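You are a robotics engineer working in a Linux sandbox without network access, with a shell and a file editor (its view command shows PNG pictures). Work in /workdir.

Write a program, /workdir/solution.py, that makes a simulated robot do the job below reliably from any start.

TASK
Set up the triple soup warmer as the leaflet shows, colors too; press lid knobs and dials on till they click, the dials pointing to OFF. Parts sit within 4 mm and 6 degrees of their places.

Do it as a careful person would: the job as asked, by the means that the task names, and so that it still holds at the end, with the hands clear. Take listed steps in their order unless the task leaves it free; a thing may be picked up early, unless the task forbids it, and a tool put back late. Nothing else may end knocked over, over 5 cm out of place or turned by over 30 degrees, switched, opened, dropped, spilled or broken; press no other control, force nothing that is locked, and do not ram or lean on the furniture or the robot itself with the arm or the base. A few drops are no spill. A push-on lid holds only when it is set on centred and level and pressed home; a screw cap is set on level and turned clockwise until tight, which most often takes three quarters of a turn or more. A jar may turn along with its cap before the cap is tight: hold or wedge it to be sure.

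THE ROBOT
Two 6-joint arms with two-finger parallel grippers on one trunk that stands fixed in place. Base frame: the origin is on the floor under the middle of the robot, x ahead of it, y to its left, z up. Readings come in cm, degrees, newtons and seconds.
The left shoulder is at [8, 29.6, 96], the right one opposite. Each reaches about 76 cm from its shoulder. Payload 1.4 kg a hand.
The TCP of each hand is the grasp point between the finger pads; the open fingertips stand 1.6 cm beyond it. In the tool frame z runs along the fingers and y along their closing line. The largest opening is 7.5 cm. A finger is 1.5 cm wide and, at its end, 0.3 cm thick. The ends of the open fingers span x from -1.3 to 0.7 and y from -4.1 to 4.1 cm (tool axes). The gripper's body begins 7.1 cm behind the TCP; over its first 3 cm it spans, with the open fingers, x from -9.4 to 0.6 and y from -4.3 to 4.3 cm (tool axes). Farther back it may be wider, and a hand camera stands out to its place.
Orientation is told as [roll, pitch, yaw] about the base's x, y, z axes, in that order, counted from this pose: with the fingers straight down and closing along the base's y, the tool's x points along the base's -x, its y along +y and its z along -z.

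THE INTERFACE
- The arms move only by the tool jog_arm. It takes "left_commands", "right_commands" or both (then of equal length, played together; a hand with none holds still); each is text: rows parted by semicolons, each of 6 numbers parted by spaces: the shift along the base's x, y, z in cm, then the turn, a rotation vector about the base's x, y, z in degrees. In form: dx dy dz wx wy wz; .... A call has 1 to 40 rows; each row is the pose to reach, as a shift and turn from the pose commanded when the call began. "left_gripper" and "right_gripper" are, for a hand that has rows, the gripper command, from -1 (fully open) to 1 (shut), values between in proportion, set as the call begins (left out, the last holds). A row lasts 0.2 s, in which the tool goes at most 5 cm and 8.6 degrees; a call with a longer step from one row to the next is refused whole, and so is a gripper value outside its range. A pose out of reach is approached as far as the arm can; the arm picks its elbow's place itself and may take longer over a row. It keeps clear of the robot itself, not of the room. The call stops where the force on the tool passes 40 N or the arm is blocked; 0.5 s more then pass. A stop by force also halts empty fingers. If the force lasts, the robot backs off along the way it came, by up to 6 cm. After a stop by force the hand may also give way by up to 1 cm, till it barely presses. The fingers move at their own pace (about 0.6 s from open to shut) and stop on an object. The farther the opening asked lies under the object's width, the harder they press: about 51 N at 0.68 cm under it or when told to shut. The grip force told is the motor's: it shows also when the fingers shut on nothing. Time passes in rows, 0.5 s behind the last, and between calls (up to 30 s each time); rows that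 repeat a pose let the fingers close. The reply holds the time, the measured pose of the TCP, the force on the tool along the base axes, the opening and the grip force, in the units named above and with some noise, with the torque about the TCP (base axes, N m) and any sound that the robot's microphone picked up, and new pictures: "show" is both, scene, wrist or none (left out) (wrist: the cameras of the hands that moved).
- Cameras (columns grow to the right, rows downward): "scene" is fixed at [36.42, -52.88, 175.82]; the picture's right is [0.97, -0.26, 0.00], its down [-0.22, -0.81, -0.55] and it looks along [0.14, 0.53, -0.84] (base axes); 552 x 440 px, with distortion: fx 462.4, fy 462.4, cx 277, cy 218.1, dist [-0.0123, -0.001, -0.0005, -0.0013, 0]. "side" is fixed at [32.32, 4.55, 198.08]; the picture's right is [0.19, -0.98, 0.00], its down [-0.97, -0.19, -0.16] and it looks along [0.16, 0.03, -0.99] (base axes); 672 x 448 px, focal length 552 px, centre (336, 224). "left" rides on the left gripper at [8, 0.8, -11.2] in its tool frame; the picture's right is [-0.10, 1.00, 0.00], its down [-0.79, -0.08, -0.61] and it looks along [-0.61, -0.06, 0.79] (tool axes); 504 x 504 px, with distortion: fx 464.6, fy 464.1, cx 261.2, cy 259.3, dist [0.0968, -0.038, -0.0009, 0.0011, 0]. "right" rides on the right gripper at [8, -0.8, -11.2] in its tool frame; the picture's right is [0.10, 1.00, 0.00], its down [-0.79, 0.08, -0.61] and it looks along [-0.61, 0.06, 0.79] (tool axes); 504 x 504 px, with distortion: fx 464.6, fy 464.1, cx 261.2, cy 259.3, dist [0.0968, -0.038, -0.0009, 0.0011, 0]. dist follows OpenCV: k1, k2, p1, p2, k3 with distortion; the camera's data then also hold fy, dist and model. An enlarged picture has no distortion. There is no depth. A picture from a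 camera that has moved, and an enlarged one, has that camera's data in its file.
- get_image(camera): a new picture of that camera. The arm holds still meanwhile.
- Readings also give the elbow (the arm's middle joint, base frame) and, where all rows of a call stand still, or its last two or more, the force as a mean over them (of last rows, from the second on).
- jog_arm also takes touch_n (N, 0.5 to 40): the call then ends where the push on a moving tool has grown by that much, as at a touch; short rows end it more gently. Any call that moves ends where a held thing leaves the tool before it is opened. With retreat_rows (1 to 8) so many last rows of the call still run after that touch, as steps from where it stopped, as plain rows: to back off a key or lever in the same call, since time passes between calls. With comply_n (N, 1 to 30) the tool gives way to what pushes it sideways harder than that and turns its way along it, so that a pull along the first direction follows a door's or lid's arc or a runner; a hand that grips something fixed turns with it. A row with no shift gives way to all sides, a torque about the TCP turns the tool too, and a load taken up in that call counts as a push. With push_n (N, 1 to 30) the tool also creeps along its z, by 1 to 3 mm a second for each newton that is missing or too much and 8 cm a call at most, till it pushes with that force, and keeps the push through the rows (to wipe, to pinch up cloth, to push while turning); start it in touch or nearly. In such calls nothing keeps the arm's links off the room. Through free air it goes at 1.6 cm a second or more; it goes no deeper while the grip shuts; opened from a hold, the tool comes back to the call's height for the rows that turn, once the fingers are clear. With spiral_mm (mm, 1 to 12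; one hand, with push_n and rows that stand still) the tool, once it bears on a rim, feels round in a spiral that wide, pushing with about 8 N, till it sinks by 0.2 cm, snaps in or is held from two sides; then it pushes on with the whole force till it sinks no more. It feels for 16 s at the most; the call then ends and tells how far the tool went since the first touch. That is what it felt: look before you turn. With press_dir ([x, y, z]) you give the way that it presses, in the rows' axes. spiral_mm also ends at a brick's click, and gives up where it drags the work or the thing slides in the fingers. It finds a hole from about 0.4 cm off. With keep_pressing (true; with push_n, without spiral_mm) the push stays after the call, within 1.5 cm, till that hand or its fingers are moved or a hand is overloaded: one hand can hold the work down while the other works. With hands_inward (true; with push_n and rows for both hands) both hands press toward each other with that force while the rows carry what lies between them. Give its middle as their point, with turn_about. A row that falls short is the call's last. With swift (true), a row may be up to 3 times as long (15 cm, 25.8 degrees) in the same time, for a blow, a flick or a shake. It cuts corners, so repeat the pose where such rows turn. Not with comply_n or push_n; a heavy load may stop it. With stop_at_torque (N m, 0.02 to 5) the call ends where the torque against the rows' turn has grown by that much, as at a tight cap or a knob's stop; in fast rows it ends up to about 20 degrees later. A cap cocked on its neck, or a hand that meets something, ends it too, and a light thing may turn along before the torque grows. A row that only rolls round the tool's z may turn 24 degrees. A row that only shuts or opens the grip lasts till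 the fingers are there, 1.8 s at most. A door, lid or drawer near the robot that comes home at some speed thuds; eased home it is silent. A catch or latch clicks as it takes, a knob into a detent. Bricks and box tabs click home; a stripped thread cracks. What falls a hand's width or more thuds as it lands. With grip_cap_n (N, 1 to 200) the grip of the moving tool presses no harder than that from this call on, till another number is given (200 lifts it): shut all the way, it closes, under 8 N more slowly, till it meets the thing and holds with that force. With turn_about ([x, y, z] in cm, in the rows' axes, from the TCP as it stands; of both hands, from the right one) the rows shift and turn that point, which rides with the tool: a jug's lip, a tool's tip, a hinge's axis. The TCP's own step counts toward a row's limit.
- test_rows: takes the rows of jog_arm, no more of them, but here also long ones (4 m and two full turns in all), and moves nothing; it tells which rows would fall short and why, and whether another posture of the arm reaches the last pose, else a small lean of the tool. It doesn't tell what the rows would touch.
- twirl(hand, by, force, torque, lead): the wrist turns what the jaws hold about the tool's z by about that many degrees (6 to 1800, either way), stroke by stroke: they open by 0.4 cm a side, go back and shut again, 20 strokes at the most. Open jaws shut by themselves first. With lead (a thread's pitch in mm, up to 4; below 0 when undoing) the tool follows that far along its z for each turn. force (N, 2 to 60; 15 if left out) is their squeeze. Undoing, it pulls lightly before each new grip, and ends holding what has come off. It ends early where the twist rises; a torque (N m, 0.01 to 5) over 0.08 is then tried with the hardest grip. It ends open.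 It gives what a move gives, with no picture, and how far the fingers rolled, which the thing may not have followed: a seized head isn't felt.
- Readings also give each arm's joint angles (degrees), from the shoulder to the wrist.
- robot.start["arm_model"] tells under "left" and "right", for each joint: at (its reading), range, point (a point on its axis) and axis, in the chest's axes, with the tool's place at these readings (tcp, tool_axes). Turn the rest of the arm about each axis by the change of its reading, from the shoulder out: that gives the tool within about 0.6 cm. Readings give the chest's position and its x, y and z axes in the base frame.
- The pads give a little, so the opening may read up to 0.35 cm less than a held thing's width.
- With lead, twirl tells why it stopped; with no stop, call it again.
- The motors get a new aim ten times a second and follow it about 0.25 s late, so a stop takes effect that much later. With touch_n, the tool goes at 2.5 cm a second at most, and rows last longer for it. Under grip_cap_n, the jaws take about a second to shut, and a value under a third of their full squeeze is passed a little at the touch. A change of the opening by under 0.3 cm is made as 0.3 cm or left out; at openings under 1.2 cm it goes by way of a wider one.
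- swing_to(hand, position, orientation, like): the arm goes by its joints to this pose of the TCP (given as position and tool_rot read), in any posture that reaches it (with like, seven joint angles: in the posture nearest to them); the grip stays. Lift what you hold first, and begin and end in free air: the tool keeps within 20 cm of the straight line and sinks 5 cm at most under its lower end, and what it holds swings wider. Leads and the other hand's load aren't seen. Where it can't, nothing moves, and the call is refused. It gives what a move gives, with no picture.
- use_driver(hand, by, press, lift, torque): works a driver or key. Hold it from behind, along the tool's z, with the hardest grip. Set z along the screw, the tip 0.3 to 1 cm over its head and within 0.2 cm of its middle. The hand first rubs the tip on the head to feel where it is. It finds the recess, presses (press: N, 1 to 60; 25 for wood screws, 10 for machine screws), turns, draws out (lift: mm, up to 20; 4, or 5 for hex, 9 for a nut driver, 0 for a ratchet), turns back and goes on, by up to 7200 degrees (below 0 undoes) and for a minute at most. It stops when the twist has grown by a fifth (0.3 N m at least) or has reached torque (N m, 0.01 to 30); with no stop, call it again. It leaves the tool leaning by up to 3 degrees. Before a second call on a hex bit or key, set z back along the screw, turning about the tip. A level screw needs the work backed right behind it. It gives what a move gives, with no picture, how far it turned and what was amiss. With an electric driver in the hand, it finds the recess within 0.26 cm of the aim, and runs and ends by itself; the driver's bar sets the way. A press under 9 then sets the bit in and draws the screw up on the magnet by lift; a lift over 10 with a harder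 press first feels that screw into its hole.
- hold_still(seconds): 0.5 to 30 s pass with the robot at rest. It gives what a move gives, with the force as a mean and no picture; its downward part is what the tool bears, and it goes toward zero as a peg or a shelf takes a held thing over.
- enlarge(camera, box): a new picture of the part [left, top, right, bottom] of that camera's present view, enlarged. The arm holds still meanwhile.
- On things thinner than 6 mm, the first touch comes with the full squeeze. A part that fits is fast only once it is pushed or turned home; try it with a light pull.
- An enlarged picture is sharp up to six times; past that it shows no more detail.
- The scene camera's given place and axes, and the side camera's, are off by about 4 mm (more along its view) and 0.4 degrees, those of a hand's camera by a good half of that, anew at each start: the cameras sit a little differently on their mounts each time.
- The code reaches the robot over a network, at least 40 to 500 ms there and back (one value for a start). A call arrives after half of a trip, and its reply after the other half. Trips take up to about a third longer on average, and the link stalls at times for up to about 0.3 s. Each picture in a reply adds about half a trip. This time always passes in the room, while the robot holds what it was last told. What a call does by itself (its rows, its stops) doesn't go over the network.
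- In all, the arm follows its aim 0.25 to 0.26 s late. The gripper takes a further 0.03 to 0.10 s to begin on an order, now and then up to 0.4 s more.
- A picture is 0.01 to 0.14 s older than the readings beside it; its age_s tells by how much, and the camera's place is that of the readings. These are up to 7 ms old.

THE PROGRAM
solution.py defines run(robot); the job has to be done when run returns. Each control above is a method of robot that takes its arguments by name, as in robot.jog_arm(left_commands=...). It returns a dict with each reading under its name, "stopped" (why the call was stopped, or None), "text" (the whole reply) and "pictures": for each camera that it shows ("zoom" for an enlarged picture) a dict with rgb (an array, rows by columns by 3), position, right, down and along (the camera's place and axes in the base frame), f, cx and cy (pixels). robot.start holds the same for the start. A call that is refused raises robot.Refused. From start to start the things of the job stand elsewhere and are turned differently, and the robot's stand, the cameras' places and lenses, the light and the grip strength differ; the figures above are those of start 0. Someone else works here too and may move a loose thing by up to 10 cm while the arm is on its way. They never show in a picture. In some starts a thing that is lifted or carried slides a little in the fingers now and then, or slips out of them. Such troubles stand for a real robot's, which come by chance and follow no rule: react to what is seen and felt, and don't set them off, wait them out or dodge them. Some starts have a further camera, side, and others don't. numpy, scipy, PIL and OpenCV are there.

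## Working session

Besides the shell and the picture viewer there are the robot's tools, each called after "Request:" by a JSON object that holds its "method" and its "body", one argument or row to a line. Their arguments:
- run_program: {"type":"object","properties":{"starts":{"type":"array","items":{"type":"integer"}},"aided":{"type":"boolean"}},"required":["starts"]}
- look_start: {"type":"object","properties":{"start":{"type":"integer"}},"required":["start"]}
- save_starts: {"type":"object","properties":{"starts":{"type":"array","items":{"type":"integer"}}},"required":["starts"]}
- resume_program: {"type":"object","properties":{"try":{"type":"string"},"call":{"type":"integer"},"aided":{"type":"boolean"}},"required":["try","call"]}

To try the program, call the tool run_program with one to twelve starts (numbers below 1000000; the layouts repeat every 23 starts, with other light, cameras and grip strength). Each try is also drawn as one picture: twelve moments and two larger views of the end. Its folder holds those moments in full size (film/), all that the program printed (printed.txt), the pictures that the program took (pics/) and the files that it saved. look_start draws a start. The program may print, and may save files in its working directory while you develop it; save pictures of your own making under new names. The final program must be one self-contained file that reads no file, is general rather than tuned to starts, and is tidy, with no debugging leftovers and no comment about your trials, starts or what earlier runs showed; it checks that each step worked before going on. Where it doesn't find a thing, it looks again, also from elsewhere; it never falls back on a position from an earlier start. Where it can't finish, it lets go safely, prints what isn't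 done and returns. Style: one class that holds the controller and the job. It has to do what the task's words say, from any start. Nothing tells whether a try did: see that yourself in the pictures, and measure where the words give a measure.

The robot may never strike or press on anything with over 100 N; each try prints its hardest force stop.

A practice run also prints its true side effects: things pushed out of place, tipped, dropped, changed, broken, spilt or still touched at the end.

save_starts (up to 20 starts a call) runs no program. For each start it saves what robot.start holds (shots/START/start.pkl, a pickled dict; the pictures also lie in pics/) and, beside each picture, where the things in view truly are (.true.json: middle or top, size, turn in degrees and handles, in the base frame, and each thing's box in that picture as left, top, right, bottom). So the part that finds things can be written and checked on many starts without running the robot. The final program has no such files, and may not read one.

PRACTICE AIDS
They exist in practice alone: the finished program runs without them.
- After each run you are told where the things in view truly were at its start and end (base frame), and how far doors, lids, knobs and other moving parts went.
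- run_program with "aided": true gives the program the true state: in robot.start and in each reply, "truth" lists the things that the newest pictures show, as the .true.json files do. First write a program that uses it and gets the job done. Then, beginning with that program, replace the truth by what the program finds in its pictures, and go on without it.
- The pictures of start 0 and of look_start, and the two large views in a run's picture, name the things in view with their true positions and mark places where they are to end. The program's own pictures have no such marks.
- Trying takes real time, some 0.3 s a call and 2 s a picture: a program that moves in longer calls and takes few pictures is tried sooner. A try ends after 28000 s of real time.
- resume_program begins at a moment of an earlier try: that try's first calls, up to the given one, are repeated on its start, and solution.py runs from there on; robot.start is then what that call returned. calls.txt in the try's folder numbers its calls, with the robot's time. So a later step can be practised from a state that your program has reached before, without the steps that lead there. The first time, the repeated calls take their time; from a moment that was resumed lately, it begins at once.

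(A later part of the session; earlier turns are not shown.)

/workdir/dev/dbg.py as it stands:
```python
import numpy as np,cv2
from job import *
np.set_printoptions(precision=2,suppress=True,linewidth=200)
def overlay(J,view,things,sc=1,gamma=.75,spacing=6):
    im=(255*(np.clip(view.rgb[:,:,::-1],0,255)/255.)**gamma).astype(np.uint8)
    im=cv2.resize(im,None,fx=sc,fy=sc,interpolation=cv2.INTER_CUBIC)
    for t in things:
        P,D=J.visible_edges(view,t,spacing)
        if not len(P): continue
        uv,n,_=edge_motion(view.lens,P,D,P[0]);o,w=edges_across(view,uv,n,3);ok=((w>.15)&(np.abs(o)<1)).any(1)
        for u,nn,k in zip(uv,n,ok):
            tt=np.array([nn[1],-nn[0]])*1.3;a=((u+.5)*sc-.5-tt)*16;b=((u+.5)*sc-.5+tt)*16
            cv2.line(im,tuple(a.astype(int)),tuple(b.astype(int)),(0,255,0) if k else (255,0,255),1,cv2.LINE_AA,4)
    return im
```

```bash
cd /workdir; sed -n 1,300p src/f_job.py
```

```text
    # ------------------------------------------------------------ finding things

    def add_thing(self, name, kind, parent, pose):
        thing = self.add_frame(name, parent, pose, np.zeros(6), kind=kind, shape=SHAPES[kind], lost=True,
                               sightings=0, tints=[], colour=None, pointer_seen=False,
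                               seat=None, snapped=False, tries=0)
        self.things.append(thing)
        return thing

    def fit_board(self, view, group):
        """Fits a board with the parts on it to a picture, coarsely and then finely. Returns whether it is there."""
        for slack, needed in (([0.5] * 3 + [1] * 3, 0.2), (GROUP_SLACK, 0.42)):
            view.blockers = self.blockers(view.camera) + self.solids_of(thing for thing in group if thing.lost)
            fit = self.fit(view, group, slack, needed=needed)
            if not (fit and fit.good and fit.count > 150):
                return False
            self.accept(fit)
        for thing in group:
            thing.lost = False
        view.blockers = self.blockers(view.camera)
        for thing in group:
            self.note(view, thing, self.accept(self.fit(view, [thing])))
        return True

    def find_board(self, view, group, beside):
        """Searches a picture for a board with its parts: the warmer anywhere, the others around it."""
        board = group[0]
        if beside is None:
            self.reset(board, None, at(60, 12, TABLE), [8, 22, 0.01, 0.02, 0.02, 8])
        else:
            self.reset(board, None, levelled(self.world(self.boards["warmer"])) @ at(*beside),
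                       [3, 4, 0.01, 0.02, 0.02, 4] if board.kind == "rack" else [5, 7, 0.01, 0.02, 0.02, 9])
        for part in group[1:]:
            self.reset(part, board, part.home[1], [0.3, 0.3, 0.02, 0.3, 0.3, 90 if part.kind == "dial" else 2])
        if self.fit_board(view, group):
            self.boards[board.name] = board

    def check_board(self, board):
        """Looks whether a board is still where it was; if not, searches for it with the parts on it."""
        self.loosen(board, GROUP_SLACK)
        results = [self.study(view, [board])[0] for view in self.views_of(self.world(board)[:3, 3] + 3 * UP, 15)]
        if results.count(False) <= results.count(True):
            return
        group = [board] + [thing for thing in self.present() if thing.parent is board]
        last, sigma = board.pose, self.doubt(board, None)
        for view in self.outlooks():
            self.reset(board, None, last, [5, 5, 0.01, 0.02, 0.02, 8])
            if self.fit_board(view, group):
                return
            self.reset(board, None, last, sigma)
        raise RuntimeError(f"I can't find the {board.name} again")

    def outlooks(self):
        """Pictures of the table: from the fixed cameras, then from the hands in several places."""
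        for camera in self.fixed:
            yield self.take_view(camera)
        for name, position, angles in OUTLOOKS:
            arm = next(arm for arm in self.arms if arm.name == name)
            self.make_room_for(arm)
            self.travel(arm, rigid(pointing(*angles), position), 7.5)
            yield self.take_view(arm.camera)

    def survey(self):
        """Finds the boards and their parts, and shows each hand the table so that its errors become known."""
        groups = []
        for name, (kind, beside, parts) in BOARDS.items():
            group = [self.add_thing(name, kind, None, np.eye(4))]
            for part_kind, x, y in parts:
                group.append(self.add_thing(part_kind, part_kind, group[0], at(x, y, TRAY)))
                group[-1].home = group[0], group[-1].pose
            groups.append((group, beside))
        self.park(*self.arms)
        for view in self.outlooks():
            self.study(view)
            for group, beside in groups:
                close = group[0].kind != "rack" or view.camera.parent is not None
                if group[0].lost and close and (beside is None or "warmer" in self.boards):
                    self.find_board(view, group, beside)
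            if len(self.boards) == len(BOARDS) and all(self.doubt(arm.bend, None)[3:].max() < 1 for arm in self.arms):
                break
        missing = [name for name in BOARDS if name not in self.boards]
        if missing:
            raise RuntimeError("I didn't find the " + " and the ".join(missing))
        self.park(*self.arms)
        for board in self.boards.values():
            for camera in self.fixed:
                self.study(self.take_view(camera, self.world(board)[:3, 3] + 3 * UP, 19))

    def views_of(self, point, size):
        """Enlarged pictures of a place from the fixed cameras and the parked hands."""
        self.park(*self.arms)
        for camera in self.fixed + [arm.camera for arm in self.arms]:
            if framed(camera.lens, carry(inverse(self.world(camera)), [point]), 25)[0]:
                yield self.take_view(camera, point, size)

    def view_from_above(self, point):
        """A picture of a place from whichever hand gets a clear look down on it, if one does."""
        for tilt in (5, 15, 25, 35, 45):
            for arm in sorted(self.arms, key=lambda arm: -arm.side * point[1]):
                axes = pointing(np.degrees(np.arctan2(point[1] - 30 * arm.side, point[0] - 6)), tilt)
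                pose = rigid(axes, point - axes @ (-7, 0, 24))
                clear = gaps(self.obstacles(), pose[None], np.vstack([arm.cloud, self.finger_cloud(7.5)])).min()
                if joint_room(self.joints(arm, pose)) > 5 and clear >= 3 and self.attempt(self.travel, arm, pose, 7.5):
                    yield self.take_view(arm.camera)
                    return

    def inspect(self, point, size):
        """Pictures of a place from all sides, in which only what is neither known nor screened off counts."""
        views = {}
        for view in chain(self.views_of(point, size), self.view_from_above(point)):
            self.study(view)
            known = np.vstack([self.visible_edges(view, thing, 1)[0] for thing in self.present()])
            screens = placed([LEAFLET_SPACE], self.world(self.boards["warmer"]))
            for arm in self.arms:
                screens += placed([HAND_SCREEN], self.world(arm.hand)) if arm.camera is not view.camera else []
            views[view.camera.name] = without_edges(view, project(view.lens, known), screens)
        return list(views.values())

    def ground(self, points):
        """The height of what lies at each (x, y), down into wells and crocks."""
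        levels = []
        for thing in self.present():
            levels.append(heights(self.solids_of([thing]), points, TABLE))
            for floor, radius in HOLLOWS.get(thing.kind, ()):
                floor = carry(self.world(thing), floor)
                levels[-1][np.linalg.norm(points - floor[:2], axis=1) < radius] = floor[2]
        return np.max(levels, axis=0)

    def likely_poses(self, part, views, centre, radius, tips):
        """The poses, tipped by these angles and resting near a point, at which a part fits the edges best."""
        half, margin = int(radius / CELL), 20
        grid = centre[:2] + CELL * (np.indices([2 * (half + margin)] * 2).transpose(1, 2, 0) - half - margin)
        ground, inner = self.ground(grid.reshape(-1, 2)).reshape(grid.shape[:2]), slice(margin, -margin)
        grid, found = grid[inner, inner].reshape(-1, 2), []
        tops = np.c_[grid, heights(self.solids_of(self.present()), grid, TABLE) + 2.5]
        in_sight = [~hidden(view.blockers, tops, self.world(view.camera)[:3, 3]) for view in views]
        for stance in stances(part.kind, tips, 14):
            cloud = carry(stance, part.shape.cloud)
            cells = np.rint(0.93 * cloud[:, :2] / CELL).astype(int) + margin
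            rests = np.max([ground[i:i + 2 * half, j:j + 2 * half] - z for (i, j), z in zip(cells, cloud[:, 2])], 0)
            spots, scores = np.c_[grid, rests.ravel()], np.zeros(len(grid))
            self.reset(part, None, at(*centre) @ stance, np.zeros(6))
            for view, seen in zip(views, in_sight):
                alone = Record(camera=view.camera, lens=view.lens, blockers=self.solids_of([part]))
                points, tangents = self.visible_edges(alone, part, 2)
                if len(points) > 20:
                    few = self.random.permutation(len(points))[:48]
                    shifts = np.tile(np.eye(4), (len(spots), 1, 1))
                    shifts[:, :3, 3] = (spots - centre) @ self.world(view.camera)[:3, :3]
                    scores += seen * edge_score(view, shifts, points[few], tangents[few], 4)
            for _ in range(3):
                best = scores.argmax()
                found.append((scores[best], at(*spots[best]) @ stance))
                scores[np.linalg.norm(spots - spots[best], axis=1) < 2] = -np.inf
        return [pose for _, pose in sorted(found, key=lambda entry: -entry[0])[:4 if tips == (0,) else 10]]

    def weigh(self, part, views, pose, slack):
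        """Fits a lost part to several pictures at once, from a pose. Returns how strongly they speak for it."""
        root = np.kron(np.eye(2), pose[:3, :3].T) @ np.diag(slack)
        self.reset(part, None, pose, root @ root.T)
        views = [Record(**{**vars(view), "blockers": view.blockers + self.solids_of([part])}) for view in views]
        for view in views:
            self.accept(self.fit(view, [part], needed=0.25))
        fits = [self.accept(self.fit(view, [part], needed=0.25)) for view in views]
        return sum(np.sqrt(fit.count / 100) * max(fit.quality - 0.25, -0.2) for fit in fits if fit), views, fits

    def locate(self, part, views, centre, radius, needed):
        """Tries a lost part's poses around a point and keeps the best. Returns the spots that it may be at."""
        places = [part.home] + [self.place_in(seat)[:2] for seat in self.open_seats(part.kind)]
        poses = [pose for parent, place in places
                 if np.linalg.norm((pose := self.world(parent) @ place)[:2, 3] - centre[:2]) < radius]
        start, trials, spots = self.snapshot(), [], []
        for tips, resting in (((0,), True), (HANDLING[part.kind].falls, True), (range(12, 175, 13), False)):
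            if not resting and max(trial.evidence for trial in trials) > AMPLE_EVIDENCE:
                break
            for pose in poses + self.likely_poses(part, views, centre, radius, tips):
                for slack, favour in [(SEARCH_SLACK, 1.0)] + [(RESTING_SLACK, 1.15)] * resting:
                    self.restore(start)
                    evidence, seen, fits = self.weigh(part, views, pose, slack)
                    trials.append(Record(evidence=favour * evidence, state=self.snapshot(), views=seen, fits=fits,
                                         middle=carry(part.pose, part.shape.cloud.mean(0))))
            poses = []
        trials.sort(key=lambda trial: -trial.evidence)
        for trial in trials:
            if trial.evidence > needed and all(np.linalg.norm(trial.middle - spot) > 3 for spot in spots):
                spots.append(trial.middle)
        self.restore(trials[0].state if spots else start)
        part.tints, part.pointer_seen = [], False
        for view, fit in zip(trials[0].views, trials[0].fits) if spots else ():
            self.note(view, part, fit)
        return spots

    def search(self, part):
        """Finds a part that isn't where it should be: near there first, then all over the table."""
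        if part.parent and part.parent.kind in ("tray", "rack"):
            self.attempt(self.check_board, part.parent)
        last = self.world(part)
        near = np.r_[last[:2, 3], TABLE + 1]
        others = [np.array([x, y, TABLE + 1]) for x in (48, 68) for y in (-30, -6, 18, 42, 66)]
        needed = FAIR_EVIDENCE if part.tries < MOST_TRIES // 2 else FAIR_EVIDENCE / 2
        for centre in [near] + sorted(others, key=lambda point: np.linalg.norm(point - near)):
            for spot in self.locate(part, self.inspect(centre, 17), centre, 14, FAINT_EVIDENCE)[:2]:
                if self.locate(part, self.inspect(spot, 11), spot, 3, needed):
                    part.lost = False
                    return
        self.reset(part, None, last, np.ones(6))
        raise RuntimeError(f"I can't find the {part.name}")

    # ------------------------------------------------------------ choosing grasps

    def grasp_costs(self, arm, part, pose, tipped, lift):
        """The cost of each grasp with the part at this pose, from joint limits and clearance."""
        rule, grasps = HANDLING[part.kind], grasps_for(part.kind, tipped)[0]
        key = arm.name, id(part), pose.tobytes(), tipped, lift
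        if key not in self.known_costs:
            hands = (pose @ grasps).reshape(-1, 4, 4)
            q = self.joints(arm, hands)
            room = np.minimum(joint_room(q), joint_room(self.joints(arm, at(z=lift) @ hands)))
            costs, usable = np.full(len(hands), np.inf), (room > 2) & (tipped | (np.abs(q[:, 5]) < 85))
            hands, q, room, solids = hands[usable], q[usable], room[usable], self.obstacles(part)
            fingers = gaps(solids, hands, self.finger_cloud(rule.opening), 1.2)
            body = gaps(solids, hands, arm.cloud, 2.2)
            cost = (np.maximum(0, 14 - room) ** 2 / 80 + (np.maximum(0, 70 - q[:, 2]) / 20) ** 2
                    + (q[:, 5] / 55) ** 2 + ((q[:, 4] - 90) / 35) ** 2
                    + 2 * ((1.2 - fingers) ** 2).sum(0) + 1.5 * ((2.2 - body) ** 2).sum(0))
            costs[usable] = np.where((fingers.min(0) > 0.1) & (body.min(0) > 0.35), cost, np.inf)
            self.known_costs[key] = costs.reshape(grasps.shape[:-2])
        return self.known_costs[key]

    def plan(self, part, source, target):
        """The cheapest way for one hand to take a part from one place to another; places are (parent, pose, depth)."""
        rule, best = HANDLING[part.kind], Record(cost=np.inf)
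        start, end = (steadied(self.world(parent) @ pose) for parent, pose, _ in (source, target))
        tipped = max(lean(start), lean(end)) > 1
        grasps, awkwardness = grasps_for(part.kind, tipped)
        turns = (0, 180) if rule.symmetry == 180 else (0,)
        free = not rule.symmetry or tipped and not rule.flat
        for arm in self.arms:
            taking = self.grasp_costs(arm, part, start, tipped, source[2] + 1) + awkwardness
            for drop, spin in [(d, s) for d in (rule.drops if target[2] else (0.05,)) for s in turns]:
                if taking.min() + drop >= best.cost:
                    break
                above = at(z=drop) @ end @ at(yaw=spin)
                putting = self.grasp_costs(arm, part, above, tipped, target[2] + 1.5 - drop) + 1.5 * drop
                total = taking + (putting.min(2, keepdims=True) if free else putting)
                index = np.unravel_index(total.argmin(), total.shape)
                if total[index] < best.cost:
                    extra = 360 / total.shape[2] * (putting[index[:2]].argmin() - index[2]) if free else spin
                    best = Record(cost=total[index], arm=arm, grasp=grasps[index], drop=drop, source=source,
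                                  target=(target[0], target[1] @ at(yaw=extra), target[2]), final=False)
        return best

    def place_of(self, part):
        """Where a part is, and how deep it sits in what surrounds it."""
        if part.parent is None:
            return None, part.pose, max(0, -self.headroom(part))
        return part.parent, part.pose, 0 if part.parent.kind == "tray" else HANDLING[part.kind].entry

    def place_in(self, seat):
        return seat.below.part if seat.below else self.boards["warmer"], seat.pose, HANDLING[seat.kind].entry

    def headroom(self, part):
        """How far a part is above what lies below it, wells counted as covered."""
        cloud = carry(self.world(part), part.shape.cloud)
        return (cloud[:, 2] - heights(self.solids_of(self.present(part)), cloud[:, :2], TABLE)).min()

    def free_spots(self, part, near, stance=np.eye(4)):
        """Places where a part can be set down for a while, well apart and the nearest to a point first."""
        rule, cloud = HANDLING[part.kind], carry(stance, part.shape.cloud)
        if rule.flat and lean(stance) < 1:
            return [(*part.home, rule.entry)]
        foot = np.abs(cloud[cloud[:, 2] < (0.1 if lean(stance) < 1 else 1.5), :2]).max() + 0.4
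        spots, half = [], np.array([14, 13.5])
        grid = np.mgrid[-1:1:15j, -1:1:15j].reshape(2, -1).T * (half - min(foot, 2.1))
        poses = np.array([at(x, y, TRAY) for x, y in grid[(half - np.abs(grid)).max(1) > foot - 0.01]])
        for tray in (board for board in self.boards.values() if board.kind == "tray"):
            places = self.world(tray) @ poses
            clear = gaps(self.bulk_of(self.present(part, tray)), places, cloud, 2.5).min(0)
            costs = np.linalg.norm(places[:, :2, 3] - near[:2], axis=1) - 4 * clear
            spots += [(cost, tray, pose @ stance) for cost, pose, room in zip(costs, poses, clear) if room > 0.7]
        chosen = []
        for _, tray, pose in sorted(spots, key=lambda spot: spot[0]):
            if all(other is not tray or np.linalg.norm(pose[:2, 3] - taken[:2, 3]) > 3.5 for other, taken, _ in chosen):
                chosen.append((tray, pose, 0))
        return chosen

    def seating_move(self, part, seat):
        """Straight to the seat if a hand can do that well, else by way of a spot on a tray."""
        source, target = self.place_of(part), self.place_in(seat)
        best = self.plan(part, source, target)
        best.final, total = True, best.cost
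        for tray, pose, depth in self.free_spots(part, WITHIN_BOTH_REACHES)[:4] if total > 9 else ():
            square = heading(self.relative(target[0], tray))
            for spin in (square - 40, square, square + 40) if part.kind == "dial" else (0,):
                stop = tray, pose @ at(yaw=spin), depth
                onward = self.plan(part, stop, target).cost + 3
                if onward < total and (first := self.plan(part, source, stop)).cost + onward < total:
                    best, total = first, first.cost + onward
        return best
```

```bash
cd /workdir; sed -n 300,600p src/f_job.py
```

```text
        return best

    def righting_move(self, part):
        """The first of the moves that stand a fallen part up; it may have to be laid down nearer, or turned, before."""
        source, here = self.place_of(part), self.world(part)[:3, 3]
        front = np.array([30, np.clip(here[1], -20, 55)])
        upright = self.free_spots(part, here)[:2] + self.free_spots(part, front)[:3]
        best = min((self.plan(part, source, spot) for spot in upright), key=lambda move: move.cost)
        if best.cost < 14:
            return best
        lying = [spot for stance in stances(part.kind, HANDLING[part.kind].falls[:1], 30)
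                 for spot in self.free_spots(part, front, stance)[:2]]
        to_go = np.array([min(self.plan(part, spot, other).cost for other in upright) + 4 for spot in lying])
        to_go = (np.array([[0 if other is spot else self.plan(part, spot, other).cost + 4 for other in lying]
                           for spot in lying]) + to_go).min(1)
        moves = [(best.cost, best)] + [((move := self.plan(part, source, spot)).cost + rest, move)
                                       for spot, rest in zip(lying, to_go) if np.isfinite(rest)]
        return min(moves, key=lambda entry: entry[0])[1]

    # ------------------------------------------------------------ picking and placing

    def way_out(self, part, hand):
        """The way that open fingers come off a part: out of the mouth from a rim, else up as far as the pads allow."""
        return steadied(self.world(part))[:3, 2] if part.kind == "crock" else unit(UP - hand[2, 1] * hand[:3, 1])

    def withdraw(self, arm, part):
        """Takes the open fingers off a part."""
        hand, distance = self.world(arm.hand), min(part.shape.cloud[:, 2].max() - HANDLING[part.kind].tips, 2.5) + 1.5
        if lean(self.world(part)) > 8:
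            self.move_straight(arm, at(*distance * self.way_out(part, hand)) @ hand)
        else:
            self.rise(arm, distance)

    def pick(self, part, move):
        """Looks at the part from just above, grips and lifts it."""
        arm, rule, expected = move.arm, HANDLING[part.kind], self.world(part)

        def hand(distance):
            pose = steadied(self.world(part)) @ move.grasp
            pose = at(*distance * self.way_out(part, pose)) @ pose
            return self.within_reach(arm, pose, pose[:3, 3])

        def check(far):
            results = self.look(arm, [part], far, lambda: True)
            part.lost = not any(results) and (far or results != [None])
            shift = between(expected, self.world(part))
            if part.lost or np.linalg.norm(shift[:3]) > 1.5 or abs(shift[5]) > 12 and rule.symmetry:
                raise RuntimeError(f"the {part.name} isn't where it was")

        over = min(part.shape.cloud[:, 2].max() - rule.tips, 2.5) + 1.2
        self.make_room_for(arm)
        self.travel(arm, hand(over), rule.opening)
        check(2)
        self.steer(arm, hand(over), PAD, 0.35, 2)
        self.move_straight(arm, hand(0.25))
        check(2)
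        if self.steer(arm, hand(0), PAD, 1.15 * rule.play) > 0.4:
            raise RuntimeError(f"the fingers didn't come round the {part.name}")
        self.set_grip(arm, 0)
        if not -0.55 < arm.gap - rule.width < 0.35:
            self.set_grip(arm, rule.opening)
            self.loosen(part, self.jump_of(part))
            raise RuntimeError(f"the grip on the {part.name} failed")
        self.take_up(arm, part, move.grasp)
        self.rise(arm, move.source[2] + 2)
        self.check_load(arm, arm.hand, 0.2)

    def take_up(self, arm, part, grasp):
        """From now on the part rides in the hand, centred between the pads."""
        self.loosen(part, [0.08, 0.08, 0.03, 0.7, 0.7, 1.5])
        self.hang(part, arm.hand)
        arm.load = part
        across, middle = part.pose[1, :3], carry(grasp, PAD)
        self.loosen(part, 0.15 ** 2 * np.outer(*[np.r_[across, 0, 0, 0]] * 2))
        row = across @ lever(middle)[:3] @ self.drift_from(part, arm.hand)
        self.observe(row[None], [-carry(part.pose, middle)[1]], [0.08])

    def check_load(self, arm, against, accuracy):
        """Measures the held part, which may have slid a little, against another frame."""
        self.loosen(arm.load, self.jump_of(arm.load) * 0.06 ** 2)
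        if not self.measure(arm, arm.load, against, accuracy):
            self.loosen(arm.load, self.jump_of(arm.load))
            if not self.measure(arm, arm.load, against, accuracy):
                raise RuntimeError(f"I can't make out the {arm.load.name} in the hand")

    def place(self, arm, target, drop, press=False):
        """Carries the held part over its place, lines it up, and sets it in or presses it home."""
        part, rule, (parent, pose, depth) = arm.load, HANDLING[arm.load.kind], target

        def hand(height):
            goal = at(z=height) @ steadied(self.world(parent) @ pose)
            return self.within_reach(arm, goal @ inverse(part.pose), goal[:3, 3])

        self.travel(arm, hand(depth + 2.2))
        sightings = parent.sightings
        self.check_load(arm, parent, 0.08)
        if depth and parent.sightings == sightings and set(self.look(None, [parent], 3)) - {None} == {False}:
            raise RuntimeError(f"the {parent.name} isn't where it was")
        if press and rule.symmetry and not part.pointer_seen:
            raise RuntimeError(f"I can't see where the {part.name} points")
        chances, drop = np.exp(-(MISSES ** 2).sum(1) / (2 * 0.22 ** 2)), 0.3 if press else drop
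        for attempt in range(7):
            shift = at(*MISSES[np.argmax(CATCHES @ chances)] * (attempt > 0))
            self.move_straight(arm, shift @ hand(depth + 0.8))
            self.check_load(arm, parent, rule.play * (0.5 if depth else 2))
            self.steer(arm, shift @ hand(depth + 0.45), part.pose[:3, 3], rule.play if depth else 0.25, 5)
            stages = [depth - 0.6, drop] if depth - 0.6 > drop + 0.4 else [drop]
            entered = all(self.lower(arm, shift @ hand(height)) for height in stages)
            if entered and press:
                self.press(arm, shift @ hand(0))
            if part.snapped or entered and not press:
                return
            miss = self.offset(arm, hand(0))[:2]
            chances *= 1 - 0.85 * np.exp(-((MISSES - miss) ** 2).sum(1) / (2 * 0.16 ** 2))
        raise RuntimeError(f"the {part.name} doesn't go in")

    def offset(self, arm, pose):
        """Where the held part's foot is, from where it would be with the hand at this pose."""
        return self.world(arm.load)[:3, 3] - carry(pose, arm.load.pose[:3, 3])

    def lower(self, arm, pose):
        """Lowers the held part; where it catches, leans on it and then stirs it. Returns whether it got there."""
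        self.move_straight(arm, pose, 0.3, free=False)
        spiral = [turn([0, 0, 45 * i]) @ (stir, 0, -4) for i, stir in enumerate(np.linspace(0.8, 2.4, 20))]
        for forces in ([-4 * UP], spiral + [-4 * UP]):
            if self.offset(arm, pose)[2] > 0.33:
                self.push(arm, pose, forces)
        if self.offset(arm, pose)[2] < -0.3:
            self.move_straight(arm, pose, 0.3, free=False)
        offset = self.offset(arm, pose)
        return offset[2] < 0.33 and np.linalg.norm(offset[:2]) < 0.55

    def press(self, arm, pose):
        """Pushes down harder and harder until the held part snaps home."""
        for force in (17, 23, 30):
            if not arm.load.snapped:
                self.push(arm, pose, [-force * UP] * 5 + [-1 * UP])

    def centre(self, arm, seat):
        """Eases the stack that a pressed part sits on back to the middle of its well."""
        warmer, part = self.boards["warmer"], arm.load
        self.measure(arm, part, warmer, 0.08)
        shift = carry(self.world(warmer), (0, seat.bay, 0)) - self.world(part)[:3, 3]
        self.steer(arm, at(*np.clip(shift[:2], -0.5, 0.5)) @ self.world(arm.hand), part.pose[:3, 3], 0.15, 2)

    def let_go(self, arm, target):
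        """Opens the fingers on a part that is at its target, withdraws them and looks where it has settled."""
        part, (parent, pose, _) = arm.load, target
        self.set_grip(arm, HANDLING[part.kind].opening)
        settled = pose if lean(pose) > 4 else at(*pose[:3, 3], heading(self.relative(part, parent)))
        arm.load, arm.sag = None, np.zeros(6)
        self.reset(part, parent, settled, [0.25, 0.25, 0.25, 2, 2, 4])
        self.withdraw(arm, part)
        part.lost = not self.measure(arm, part, parent, 0.09)

    def sits_in(self, part, seat):
        """Whether a part is in a seat that is meant for it, well within the tolerance."""
        rule, error = HANDLING[part.kind], inverse(seat.pose) @ self.relative(part, self.place_in(seat)[0])
        turned = abs(wrap(heading(error), rule.symmetry)) if rule.symmetry else 0
        return (not part.lost and part.colour in (None, seat.colour) and part.snapped == rule.press
                and np.linalg.norm(error[:3, 3]) < 0.38 and lean(error) < 5 and turned < 5)

    def set_down(self, arm):
        """Lowers the held part onto whatever lies below it, and lets go."""
        part = arm.load
        self.attempt(self.move_straight, arm, at(z=-max(0, self.headroom(part))) @ self.world(arm.hand), 0.4, False)
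        self.hang(part, None)
        arm.load, part.lost = None, True
        self.set_grip(arm, HANDLING[part.kind].opening)
        self.withdraw(arm, part)

    def put_back(self, arm, place):
        self.rise(arm, 3)
        self.place(arm, place, 0.1)
        self.let_go(arm, place)

    def recover(self, part, move):
        """After a mishap: puts back what the hand still holds, and gets the fingers clear."""
        arm = move.arm
        if arm.load is None:
            self.attempt(self.withdraw, arm, part)
        elif not self.attempt(self.put_back, arm, move.source) and arm.load:
            self.attempt(self.set_down, arm)

    # ------------------------------------------------------------ the job

    def attempt(self, action, *arguments):
        """Runs a step and returns whether it went through."""
        try:
            action(*arguments)
        except (RuntimeError, self.robot.Refused) as mishap:
            print(mishap)
            return False
        return True

    def name_colours(self, kind):
        """Shares the colours out among the parts of a kind; as glare pales them, their strongest tints count."""
        parts = [part for part in self.things if part.kind == kind and part.tints]
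        misfits = [(np.percentile(part.tints, (50, 90, 10)) - TINTS) ** 2 for part in parts]
        for i, j in zip(*linear_sum_assignment(misfits)):
            parts[i].colour, parts[i].name = COLOURS[j], f"{COLOURS[j]} {kind}"

    def open_seats(self, kind):
        return [seat for seat in self.seats if seat.kind == kind and not seat.part and self.place_in(seat)[0]]

    def to_do(self):
        """The loose parts and the open seats of the leaflet's first step that can go on."""
        for kind in LEAFLET:
            parts = [part for part in self.things if part.kind == kind and not part.seat and part.tries < MOST_TRIES]
            if parts and self.open_seats(kind):
                return parts, self.open_seats(kind)
        return None

    def next_move(self, parts, seats):
        """Shares the seats out among the parts, and plans for a stray one first, else for the easiest."""
        self.known_costs, costs = {}, np.full((len(parts), len(seats)), 1e4)
        for i, part in enumerate(parts):
            for j, seat in enumerate(seats):
                if part.colour in (None, seat.colour):
                    effort = min(self.plan(part, self.place_of(part), self.place_in(seat)).cost, 30)
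                    costs[i, j] = effort + 10 * part.tries - 100 * (part.parent is None)
        for i, j in sorted(zip(*linear_sum_assignment(costs)), key=lambda pair: costs[pair]):
            part, seat = parts[i], seats[j]
            move = self.righting_move(part) if lean(self.world(part)) > 4 else self.seating_move(part, seat)
            if np.isfinite(move.cost) and part.colour in (None, seat.colour):
                return part, seat, move
        for part in parts:
            part.lost, part.tries = True, part.tries + 1
        raise RuntimeError(f"no hand can take the {parts[0].name} to its place")

    def carry_out(self, part, seat, move):
        self.pick(part, move)
        self.place(move.arm, move.target, move.drop, move.final and HANDLING[part.kind].press)
        if part.snapped:
            part.seat, seat.part = seat, part
            if seat.below:
                self.attempt(self.centre, move.arm, seat)
        self.let_go(move.arm, move.target)
        if part.snapped or move.final and self.sits_in(part, seat):
            part.lost, part.seat, seat.part = False, seat, part
        if not part.lost and (part.seat or not move.final and lean(part.pose) < 4):
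            self.rest_on(part, move.target[1])

    def retrieve(self, part):
        """Searches for a part, which may turn out to be in its seat, and checks that the others are undisturbed."""
        part.tries += 1 if self.attempt(self.search, part) else MOST_TRIES // 2
        seat = next((seat for seat in self.open_seats(part.kind) if self.sits_in(part, seat)), None)
        if seat:
            self.hang(part, self.place_in(seat)[0])
            part.seat, seat.part = seat, part
        self.review()

    def advance(self, parts, seats):
        """One move toward filling these seats, or the search for a part that has gone astray."""
        for part in parts:
            if part.lost or part.snapped or part.kind in COLOURED and not part.tints:
                part.lost = True
                return self.retrieve(part)
        if parts[0].kind in COLOURED:
            self.name_colours(parts[0].kind)
        part, seat, move = self.next_move(parts, seats)
        if self.attempt(self.carry_out, part, seat, move):
            part.tries += 1 if move.final else 0.1
            return
        part.tries += 1
        self.recover(part, move)
        if not part.lost:
            self.review()

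    def review(self):
        """With the hands clear, looks the warmer over and takes parts that have left their seats off the list."""
        warmer = self.boards["warmer"]
        self.check_board(warmer)
        for y in BAYS:
            seats = [seat for seat in self.seats if seat.part and abs(self.relative(seat.part, warmer)[1, 3] - y) < 6.9]
            views = self.views_of(carry(self.world(warmer), (-1, y, 8)), 13) if seats else ()
            results = [self.study(view, [seat.part for seat in seats]) for view in views]
            for seat, seen in zip(seats, zip(*results)):
                part = seat.part
                part.lost = not any(seen) and seen.count(False) > 1
                if not self.sits_in(part, seat):
                    print(f"the {part.name} is off its place")
                    part.seat, seat.part = None, None

    def run(self):
        if self.attempt(self.survey):
            for _ in range(MOST_MOVES):
                if not self.to_do():
                    self.attempt(self.review)
                    if not self.to_do():
                        break
                self.attempt(self.advance, *self.to_do())
        self.attempt(self.park, *self.arms)
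        undone = [f"the {seat.name}" for seat in self.seats if not seat.part]
        print("Not done: " + ", ".join(undone) if undone else "The warmer is set up.")


def run(robot):
    SoupWarmerJob(robot).run()
```

```bash
cd /workdir; cat dev/shapefit.py | head -80; cat dev/t_q.py; cat dev/devrun.py; ls | head -80
```

```text
import sys,pickle,glob
from dbg import *
def fitshape(make,g,items,free=None,iters=6,sig=(.1,.1,.04,.4,.4,1.),gs=.15,minpx=12):
    """items: (view, S=thing in camera, occluders in thing frame, group)"""
    free=free or list(g);n=len(free);g0=dict(g);cov=np.diag(np.square(sig));pri=np.linalg.inv(cov);X={}
    for it in range(iters):
        sh=make(**g);alts=[make(**{**g,k:g[k]+1e-5}).edges for k in free];HH={};qs=[]
        for view,S0,occ,grp in items:
            x=X.get(grp,np.zeros(6));S=S0@screw(x);eye=inverse(S)[:3,3];P,N,f=outline(sh.edges,eye);L=carry(S,P)
            k=np.flatnonzero((sh.edges[:,9]<f*SAMPLE_STEP*view.lens.focal[0]/np.maximum(L[:,2],2)/2.5)&framed(view.lens,L))
            k=k[~hidden(sh.solids+occ,P[k],eye)]
            if len(k)<20: continue
            D=unit(sh.edges[k,3:6]-sh.edges[k,7:8]*N[k])@S[:3,:3].T
            uv,nn,M=edge_motion(view.lens,L[k],D,S[:3,3]);M=M@np.kron(np.eye(2),S[:3,:3])
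            G=np.array([((project(view.lens,carry(S,outline(a[k],eye)[0]))-uv)*nn).sum(1)*1e5 if len(a)==len(P) else 0*k for a in alts]).T
            o,w=edges_across(view,uv,nn,6);wd=[2.5,2,1.5,1.2,1][min(it,4)]*max(1,view.lens.focal[0]/S[2,3]/35)
            b=w*np.exp(-o**2/2/wd**2);b/=.15+b.sum(1,keepdims=True);A=np.c_[G,M];s=1/(.25+(.025*view.lens.focal[0]/S[2,3])**2)/5
            H,r=HH.setdefault(grp,[np.zeros((n+6,n+6)),np.zeros(n+6)]);H+=A.T@(A*b.sum(1)[:,None])*s;r+=A.T@(b*o).sum(1)*s
            qs.append(((w>.15)&(np.abs(o)<1)).any(1).mean())
        Hs=np.eye(n)/gs**2;rs=np.array([g0[k]-g[k] for k in free])/gs**2
        for grp,(H,r) in HH.items():
            H[n:,n:]+=pri;r[n:]-=pri@X.get(grp,np.zeros(6));C=H[:n,n:]@np.linalg.inv(H[n:,n:]);Hs+=H[:n,:n]-C@H[n:,:n];rs+=r[:n]-C@r[n:]
        d=np.linalg.solve(Hs,rs)*1.3
        for grp,(H,r) in HH.items(): X[grp]=X.get(grp,np.zeros(6))+np.linalg.solve(H[n:,n:],r[n:]-H[n:,:n]@d)
        for k,dd in zip(free,d): g[k]+=dd
        if it in(0,iters-1): print(' n',len(qs),'inl %.2f'%np.mean(qs),' '.join('%s=%.3f'%(k,g[k]) for k in free))
    print('   sd',np.sqrt(np.diag(np.linalg.inv(Hs))).round(3).tolist());return X
def items_for(V,kind,minpx=16,limit=45):
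    C=[]
    for i,v in enumerate(V):
        if v['q']<.3: continue
        lens=lens_of(v['pic'])
        for j,(n,k,T) in enumerate(v['things']):
            if k!=kind: continue
            S=inverse(v['eye'])@T;c=carry(S,[[0,0,2]]);s=lens.focal[0]/max(c[0,2],1)
            if framed(lens,c,10)[0] and s>minpx: C.append((s,i,j,S))
    C.sort(key=lambda c:-c[0]);out=[];cache={}
    for s,i,j,S in C[:limit]:
        v=V[i];B=inverse(v['things'][j][2])
        if i not in cache: cache[i]=digest(v['pic'])
        occ=[s for jj,(n,k,T) in enumerate(v['things']) if jj!=j for s in placed(SHAPES[k].solids,B@T)]
        if v['cam'] in('left','right'): occ+=placed(HAND_SOLIDS,B@v['hand'])+[s for sd in(1,-1) for s in placed(finger_shape(sd).solids,B@v['hand']@at(y=sd*v['gap']/2))]
        out.append((cache[i],S,occ,(i,j)))
    return out
class Pic(dict):
    def __missing__(s,k):
        if k=='rgb': return cv2.imread(s['path'])[:,:,::-1]
        raise KeyError(k)
def load(run,lo=0,hi=1e9):
    d=glob.glob('/workdir/runs/%s*'%run)[0];pics=[p for p in sorted(glob.glob(d+'/pics/*.png'),key=lambda p:int(p.split('/')[-1].split('_')[0])) if '/000_' not in p]
    js=sorted(glob.glob(d+'/o/*.jpg'),key=lambda p:int(p.split('/')[-1][:-4]));V=[]
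    import os
    for j,p in zip(js,pics):
        if os.path.exists(j[:-3]+'pkl'):
            v=pickle.load(open(j[:-3]+'pkl','rb'));v['pic']=Pic(v['pic'],path=p);v['run']=run
            if lo<=v['n']<=hi: V.append(v)
    return V
def crop(v,point,size,px=400,gamma=.6):
    lens=lens_of(v['pic']);p=carry(inverse(v['eye']),point);uv=project(lens,p);s=px/(size*lens.focal[0]/p[2])
    M=np.array([[s,0,px/2-uv[0]*s],[0,s,px/2-uv[1]*s]]);im=cv2.warpAffine(np.ascontiguousarray(v['pic']['rgb'][:,:,::-1]),M,(px,px),flags=cv2.INTER_CUBIC)
    im=np.clip(255*(im/max(60,np.percentile(im,97)))**gamma,0,255).astype(np.uint8)
    return im,lambda P:project(lens,carry(inverse(v['eye']),P))*s+M[:,2]
import glob,re,collections,numpy as np,sys
Q=collections.defaultdict(list)
for f in [f for p in sys.argv[1:] for f in glob.glob('/workdir/runs/%s*/log.txt'%p)]:
    arm=None;phase=''
    for l in open(f):
        if 'PICK' in l: arm=re.search(r'\] (left|right) cost',l).group(1);phase='pick'
        if 'grip 0 ->' in l: phase='held'
        elif re.search(r'grip [1-9]',l): phase='after'
        if 'REVIEW' in l or 'SEARCH' in l: phase='review';arm=None
        m=re.search(r'see (\w+) (.*) \| ([a-z ]+) \[',l)
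        if m:
            kind=m.group(3).split()[-1];t=m.group(2).split()
            if t and t[-1][:2]==kind[:2]:
                Q[kind,phase,'own' if m.group(1)==arm else 'fixed' if m.group(1) in('scene','side') else 'other'].append(int(t[-1][2:].strip('!')))
for k in sorted(Q):
    q=np.sort(Q[k]);print('%-24s n%4d'%(' '.join(k),len(q)),'pct5/25/50',np.percentile(q,(5,25,50)).round(),'low',q[:12])
"""Dev wrapper: logs, overlays, checkpoints."""
import sys,os,pickle,time,json,traceback,glob
sys.path.insert(0,'/workdir/dev')
import job
import cv2;cv2.setNumThreads(1)
from dbg import *
class Rob:
    noside=False
    def __init__(s,r,n=0): s.r=r;s.start={**r.start,'pictures':{k:v for k,v in r.start['pictures'].items() if k!='side' or not Rob.noside}};s.n=n;s.Refused=r.Refused;s.t=r.start.get('t',0);s.real=0
    def __getattr__(s,k):
        def f(**kw):
            if s.t>Rob.limit: raise SystemError('too long')
            t0=time.time();s.n+=1;rep=getattr(s.r,k)(**kw);s.real+=time.time()-t0;s.t=rep.get('t',s.t);s.last=rep
            for l in rep['text'].split('\n'):
                if not l.startswith(('left','right','t:','chest','stops so')) and k in('jog_arm','swing_to') and l.strip(): print('    TEXT',s.n,l[:200])
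            return rep
        return f
def ps(T): return '[%.2f %.2f %.2f | %.1f %.1f %.1f]'%(*T[:3,3],*turn_vector(T[:3,:3]))
class Dev(SoupWarmerJob):
    stop=None;fakes={};shove=None;keep=False;only=None;drops={};dropping=False
    def open_seats(s,kind): return super().open_seats(kind) if not Dev.only or kind in Dev.only else []
    def review(s):
        s.log('REVIEW');return super().review()
    def travel(s,arm,pose,gap=None):
        p=arm.load
        s.dropping=bool(p and not any(hasattr(t,'fell') for t in s.things if t.kind==p.kind) and not hasattr(p,'dropped') and s.luck.random()<Dev.drops.get(p.kind,0))
        if p: p.dropped=True
        return super().travel(arm,pose,gap)
    def search(s,part):
        s.log('SEARCH',part.name,ps(s.world(part)),'tries',part.tries);super().search(part);s.log('FOUND',part.name,ps(s.world(part)),'lean %.0f'%lean(s.world(part)),'pointer',part.pointer_seen,'tints',np.round(part.tints,2))
    def inspect(s,point,size):
        r=super().inspect(point,size);s.flush();return r
    def dump(s,name,*more):
        s.flush();r=s.robot;s.robot=None;s.known_costs={};pickle.dump((r.n,s.__dict__,*more),open('%s_%d.pkl'%(name,r.n),'wb'));s.robot=r
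    def __init__(s,robot): os.makedirs('o',exist_ok=True);s.moves=[];s.cur=None;s.luck=np.random.default_rng(int(os.getcwd().split('start')[-1].split('_')[0]));super().__init__(Rob(robot))
    def log(s,*a): print('%d t%.0f'%(s.robot.n,s.robot.t),*a,flush=True)
    def take_view(s,camera,around=None,size=11):
        s.flush();v=super().take_view(camera,around,size);v.pic=s.robot.last['pictures'][camera.name if around is None else 'zoom'];v.rgb=v.pic['rgb'];v.n=s.robot.n;v.notes=[];s.cur=v;return v
    def flush(s):
        v=s.cur;s.cur=None
        if v is None: return
        v.blockers=s.blockers(v.camera);a=[a for a in s.arms if a.camera is v.camera]
        cv2.imwrite('o/%03d.jpg'%v.n,overlay(s,v,s.present()+(a[0].fingers if a else []),1.5),[1,88])
        if 'warmer' in s.boards:
            W=s.boards['warmer'];arm=a[0] if a else next((x for x in s.arms if x.load),s.arms[0])
            pickle.dump(dict(n=v.n,cam=v.camera.name,pic={k:x for k,x in v.pic.items() if k!='rgb'},eye=s.relative(v.camera,W),hand=s.relative(arm.hand,W),gap=arm.gap,q=1,held=arm.load and arm.load.kind,
                things=[(t.name,t.kind,s.relative(t,W)) for t in s.present()]),open('o/%03d.pkl'%v.n,'wb'))
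    def note(s,view,thing,fit):
        if fit: view.notes.append('%s%.0f'%(thing.kind[:2],fit.quality*100)+('' if fit.good else '!'))
        return super().note(view,thing,fit)
    def study(s,view,focus=()):
        r=super().study(view,focus);x=''
        if focus:
            f=focus[-1];o=focus[0] if len(focus)>1 else f.parent
            x='| %s %s sd%s'%(f.name,ps(s.relative(f,o)),s.doubt(f,o)[:3].round(2))+(' inhand '+ps(f.pose) if any(a.load is f for a in s.arms) else '')
        s.log('  see',view.camera.name,' '.join(view.notes),x);return r
    def send(s,arm,aims,*a,**o):
        s.flush();q0,a0=arm.q,arm.aim
        if s.dropping:
            s.dropping=False;k=int(s.luck.uniform(.15,.9)*(len(aims)-3))+1;super().send(arm,aims[:k]);s.log('DROPPING',arm.load.name,k,len(aims),ps(s.world(arm.load)))
            super().send(arm,aims[k:k+3],**{arm.name+'_gripper':float(1-min(7.5,HANDLING[arm.load.kind].opening+1)/3.75)})
            p=arm.load;p.fell=True;s.hang(p,None);arm.load,p.lost=None,True;raise RuntimeError('dropped on purpose')
        try: return super().send(arm,aims,*a,**o)
        finally: s.moves.append(dict(n=s.robot.n,side=arm.side,q0=q0,a0=a0,aims=np.array(aims),q=arm.q,sag=s.holding_lead(arm,arm.q),load=arm.load and arm.load.kind,F=arm.force,who=sys._getframe(2).f_code.co_name))
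    def steer(s,arm,pose,point,tol,tries=4):
        n=s.robot.n;e=lambda:between(s.world(arm.hand)@at(*point),pose@at(*point));e0=e();r=super().steer(arm,pose,point,tol,tries);s.log('  steer',s.robot.n-n,e0,'->',e());return r
    def push(s,arm,pose,forces):
        r=super().push(arm,pose,forces);s.log('  push',np.array(forces[0]),len(forces),'F',arm.force,'off',s.offset(arm,pose) if arm.load else between(pose,s.world(arm.hand)));return r
    def lower(s,arm,pose):
        s.log('  lower from',s.offset(arm,pose));r=super().lower(arm,pose);s.log('  lower',r,'off',between(pose@arm.load.pose,s.world(arm.load)),'F',arm.force);return r
    def set_grip(s,arm,gap): super().set_grip(arm,gap);s.log('  grip',gap,'->',arm.gap)
    def pick(s,part,m):
        G=steadied(s.world(part))@m.grasp;P=levelled(s.world(m.target[0])@m.target[1])@m.grasp
        az=lambda T:np.degrees(np.arctan2(-T[0,1],T[1,1]))
        s.log('PICK',part.name,ps(s.world(part)),m.arm.name,'cost %.1f tilt %.0f az %.0f->%.0f drop %.1f'%(m.cost,np.degrees(np.arccos(-G[2,2])),az(G),az(P),m.drop),'to',P[:3,3],'final' if m.final else 'RELAY','lean %.0f->%.0f'%(lean(s.world(part)),lean(m.target[1])))
        return super().pick(part,m)
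    def weigh(s,part,views,pose,slack):
        r=super().weigh(part,views,pose,slack);s.T.append((r[0]*(1.15 if slack[2]<.1 else 1),part.pose,r[2]));return r
    def locate(s,part,views,centre,radius,needed):
        t0=time.process_time();s.T=[];s.dump('loc',[t is part for t in s.things].index(True),[(v.pic,v.camera,v.blockers) for v in views],centre);r=super().locate(part,views,centre,radius,needed);T=s.T;s.T=[]
        s.log('LOCATE',part.name,centre,radius,[v.camera.name for v in views],'cpu %.0f'%(time.process_time()-t0));seen=[]
        for e,pose,fits in sorted(T,key=lambda t:-t[0]):
            if any(np.linalg.norm(pose[:3,3]-m)<1.5 and pose[:3,2]@z>.9 for m,z in seen) or len(seen)>1: continue
            seen.append((pose[:3,3],pose[:3,2]));print('      CAND %.2f'%e,ps(pose),'lean %.0f'%lean(pose),[(f.count,round(float(f.quality),2)) for f in fits if f])
        return r
    def attempt(s,*a):
        r=super().attempt(*a)
        if not r: s.log('MISHAP in',a[0].__name__)
        return r
    def sits_in(s,part,seat):
        r=super().sits_in(part,seat);s.log('SEATED' if r else 'NOT SEATED',part.name,ps(inverse(seat.pose)@s.relative(part,s.place_in(seat)[0])));return r
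    def find_board(s,view,group,beside):
        super().find_board(view,group,beside);s.log('board',group[0].name,not group[0].lost,ps(group[0].pose),' '.join(view.notes));view.notes=[]
    def advance(s,parts,seats):
        s.dump('ck');r=s.robot
        s.log('CHECKPOINT',parts[0].kind,'real %.0f cpu %.0f'%(r.real,time.process_time()),time.strftime('%H:%M:%S'))
        if Dev.stop==parts[0].kind: raise SystemError('stop')
        if Dev.shove==parts[0].kind: Dev.shove=None;W=s.boards['warmer'];W.pose=W.pose@at(*s.luck.uniform(-1,1,2)*(2,7),0,s.luck.uniform(-6,6));s.log('SHOVED',ps(W.pose))
        for p in parts:
            if Dev.fakes.get(p.kind,0)>sum(hasattr(t,'faked') for t in s.things if t.kind==p.kind) and not hasattr(p,'faked') and p.parent is p.home[0] and not p.lost and not any(getattr(t,'faked',0)==1 for t in s.things):
                here=s.world(p)[:3,3];spots=[x for x in s.free_spots(p,here) if 3<np.linalg.norm((s.world(x[0])@x[1])[:3,3]-here)<10.5 and x[0] is p.parent]
                p.faked=2
                if spots: x=spots[s.luck.integers(len(spots))];s.log('FAKE MOVE',p.name,ps(s.world(p)));p.pose=x[1]@at(yaw=heading(p.pose));p.home=x[0],x[1];p.faked=1;p.tries=-.9;s.log('   to',ps(s.world(p)))
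        if any(getattr(p,'faked',0)==1 and p.lost for p in parts):
            for p in parts: p.faked=2 if getattr(p,'faked',0)==1 else getattr(p,'faked',None) or 0;p.faked or delattr(p,'faked')
        return super().advance(parts,seats)
def mixed(robot,*cfgs):
    main(robot,**cfgs[int(os.getcwd().split('start')[-1].split('_')[0])%len(cfgs)])
def main(robot,resume=None,stop=None,only=None,drops={},limit=1750,shove=None,fakes={},noside=False):
    Rob.noside=noside
    Dev.fakes=fakes;Dev.shove=shove;Dev.stop=stop;Dev.only=only;Dev.drops=drops;Rob.limit=limit;out=sys.stdout;sys.stdout=open('log.txt','w')
    if resume:
        n,d=pickle.load(open(glob.glob('/workdir/runs/'+resume)[0],'rb'));J=Dev.__new__(Dev);J.__dict__.update(d);J.robot=Rob(robot,n);os.makedirs('o',exist_ok=True);J.survey=lambda:None
        J.survey=None;del J.survey;Dev.survey=lambda s:None
        for t in J.things: t.shape=SHAPES[t.kind]
    else: J=Dev(robot);Dev.survey=SoupWarmerJob.survey
    try: J.run()
    except Exception: traceback.print_exc(file=sys.stdout)
    J.flush();pickle.dump(J.moves,open('moves.pkl','wb'))
    J.log('END real %.0f cpu %.0f'%(J.robot.real,time.process_time()),'joint offsets',[a.flange.learnt for a in J.arms])
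    if 'warmer' in J.boards:
        W=J.boards['warmer'];print('warmer',ps(W.pose))
        for s in J.seats:
            if s.part: e=J.relative(s.part,W);n=np.array(LEAFLET[s.kind][COLOURS.index(s.colour)][:2])+(0,s.bay*(s.kind in STACKED_ON));print('FINAL',s.kind,s.colour,'%.2f'%np.linalg.norm(e[:2,3]-n),e[:2,3]-n,'z %.2f lean %.1f yaw %.1f'%(e[2,3],lean(e),heading(e)))
    sys.stdout.flush();sys.stdout=out;print([l.strip()[:80] for l in open('log.txt') if l[:3] in('The','Not','Tra','the','I c','no ')][-6:])
dev
pics
runs
shots
solution.py
src
src_v1
src_v2
src_v3
src_v4
start0
v
```

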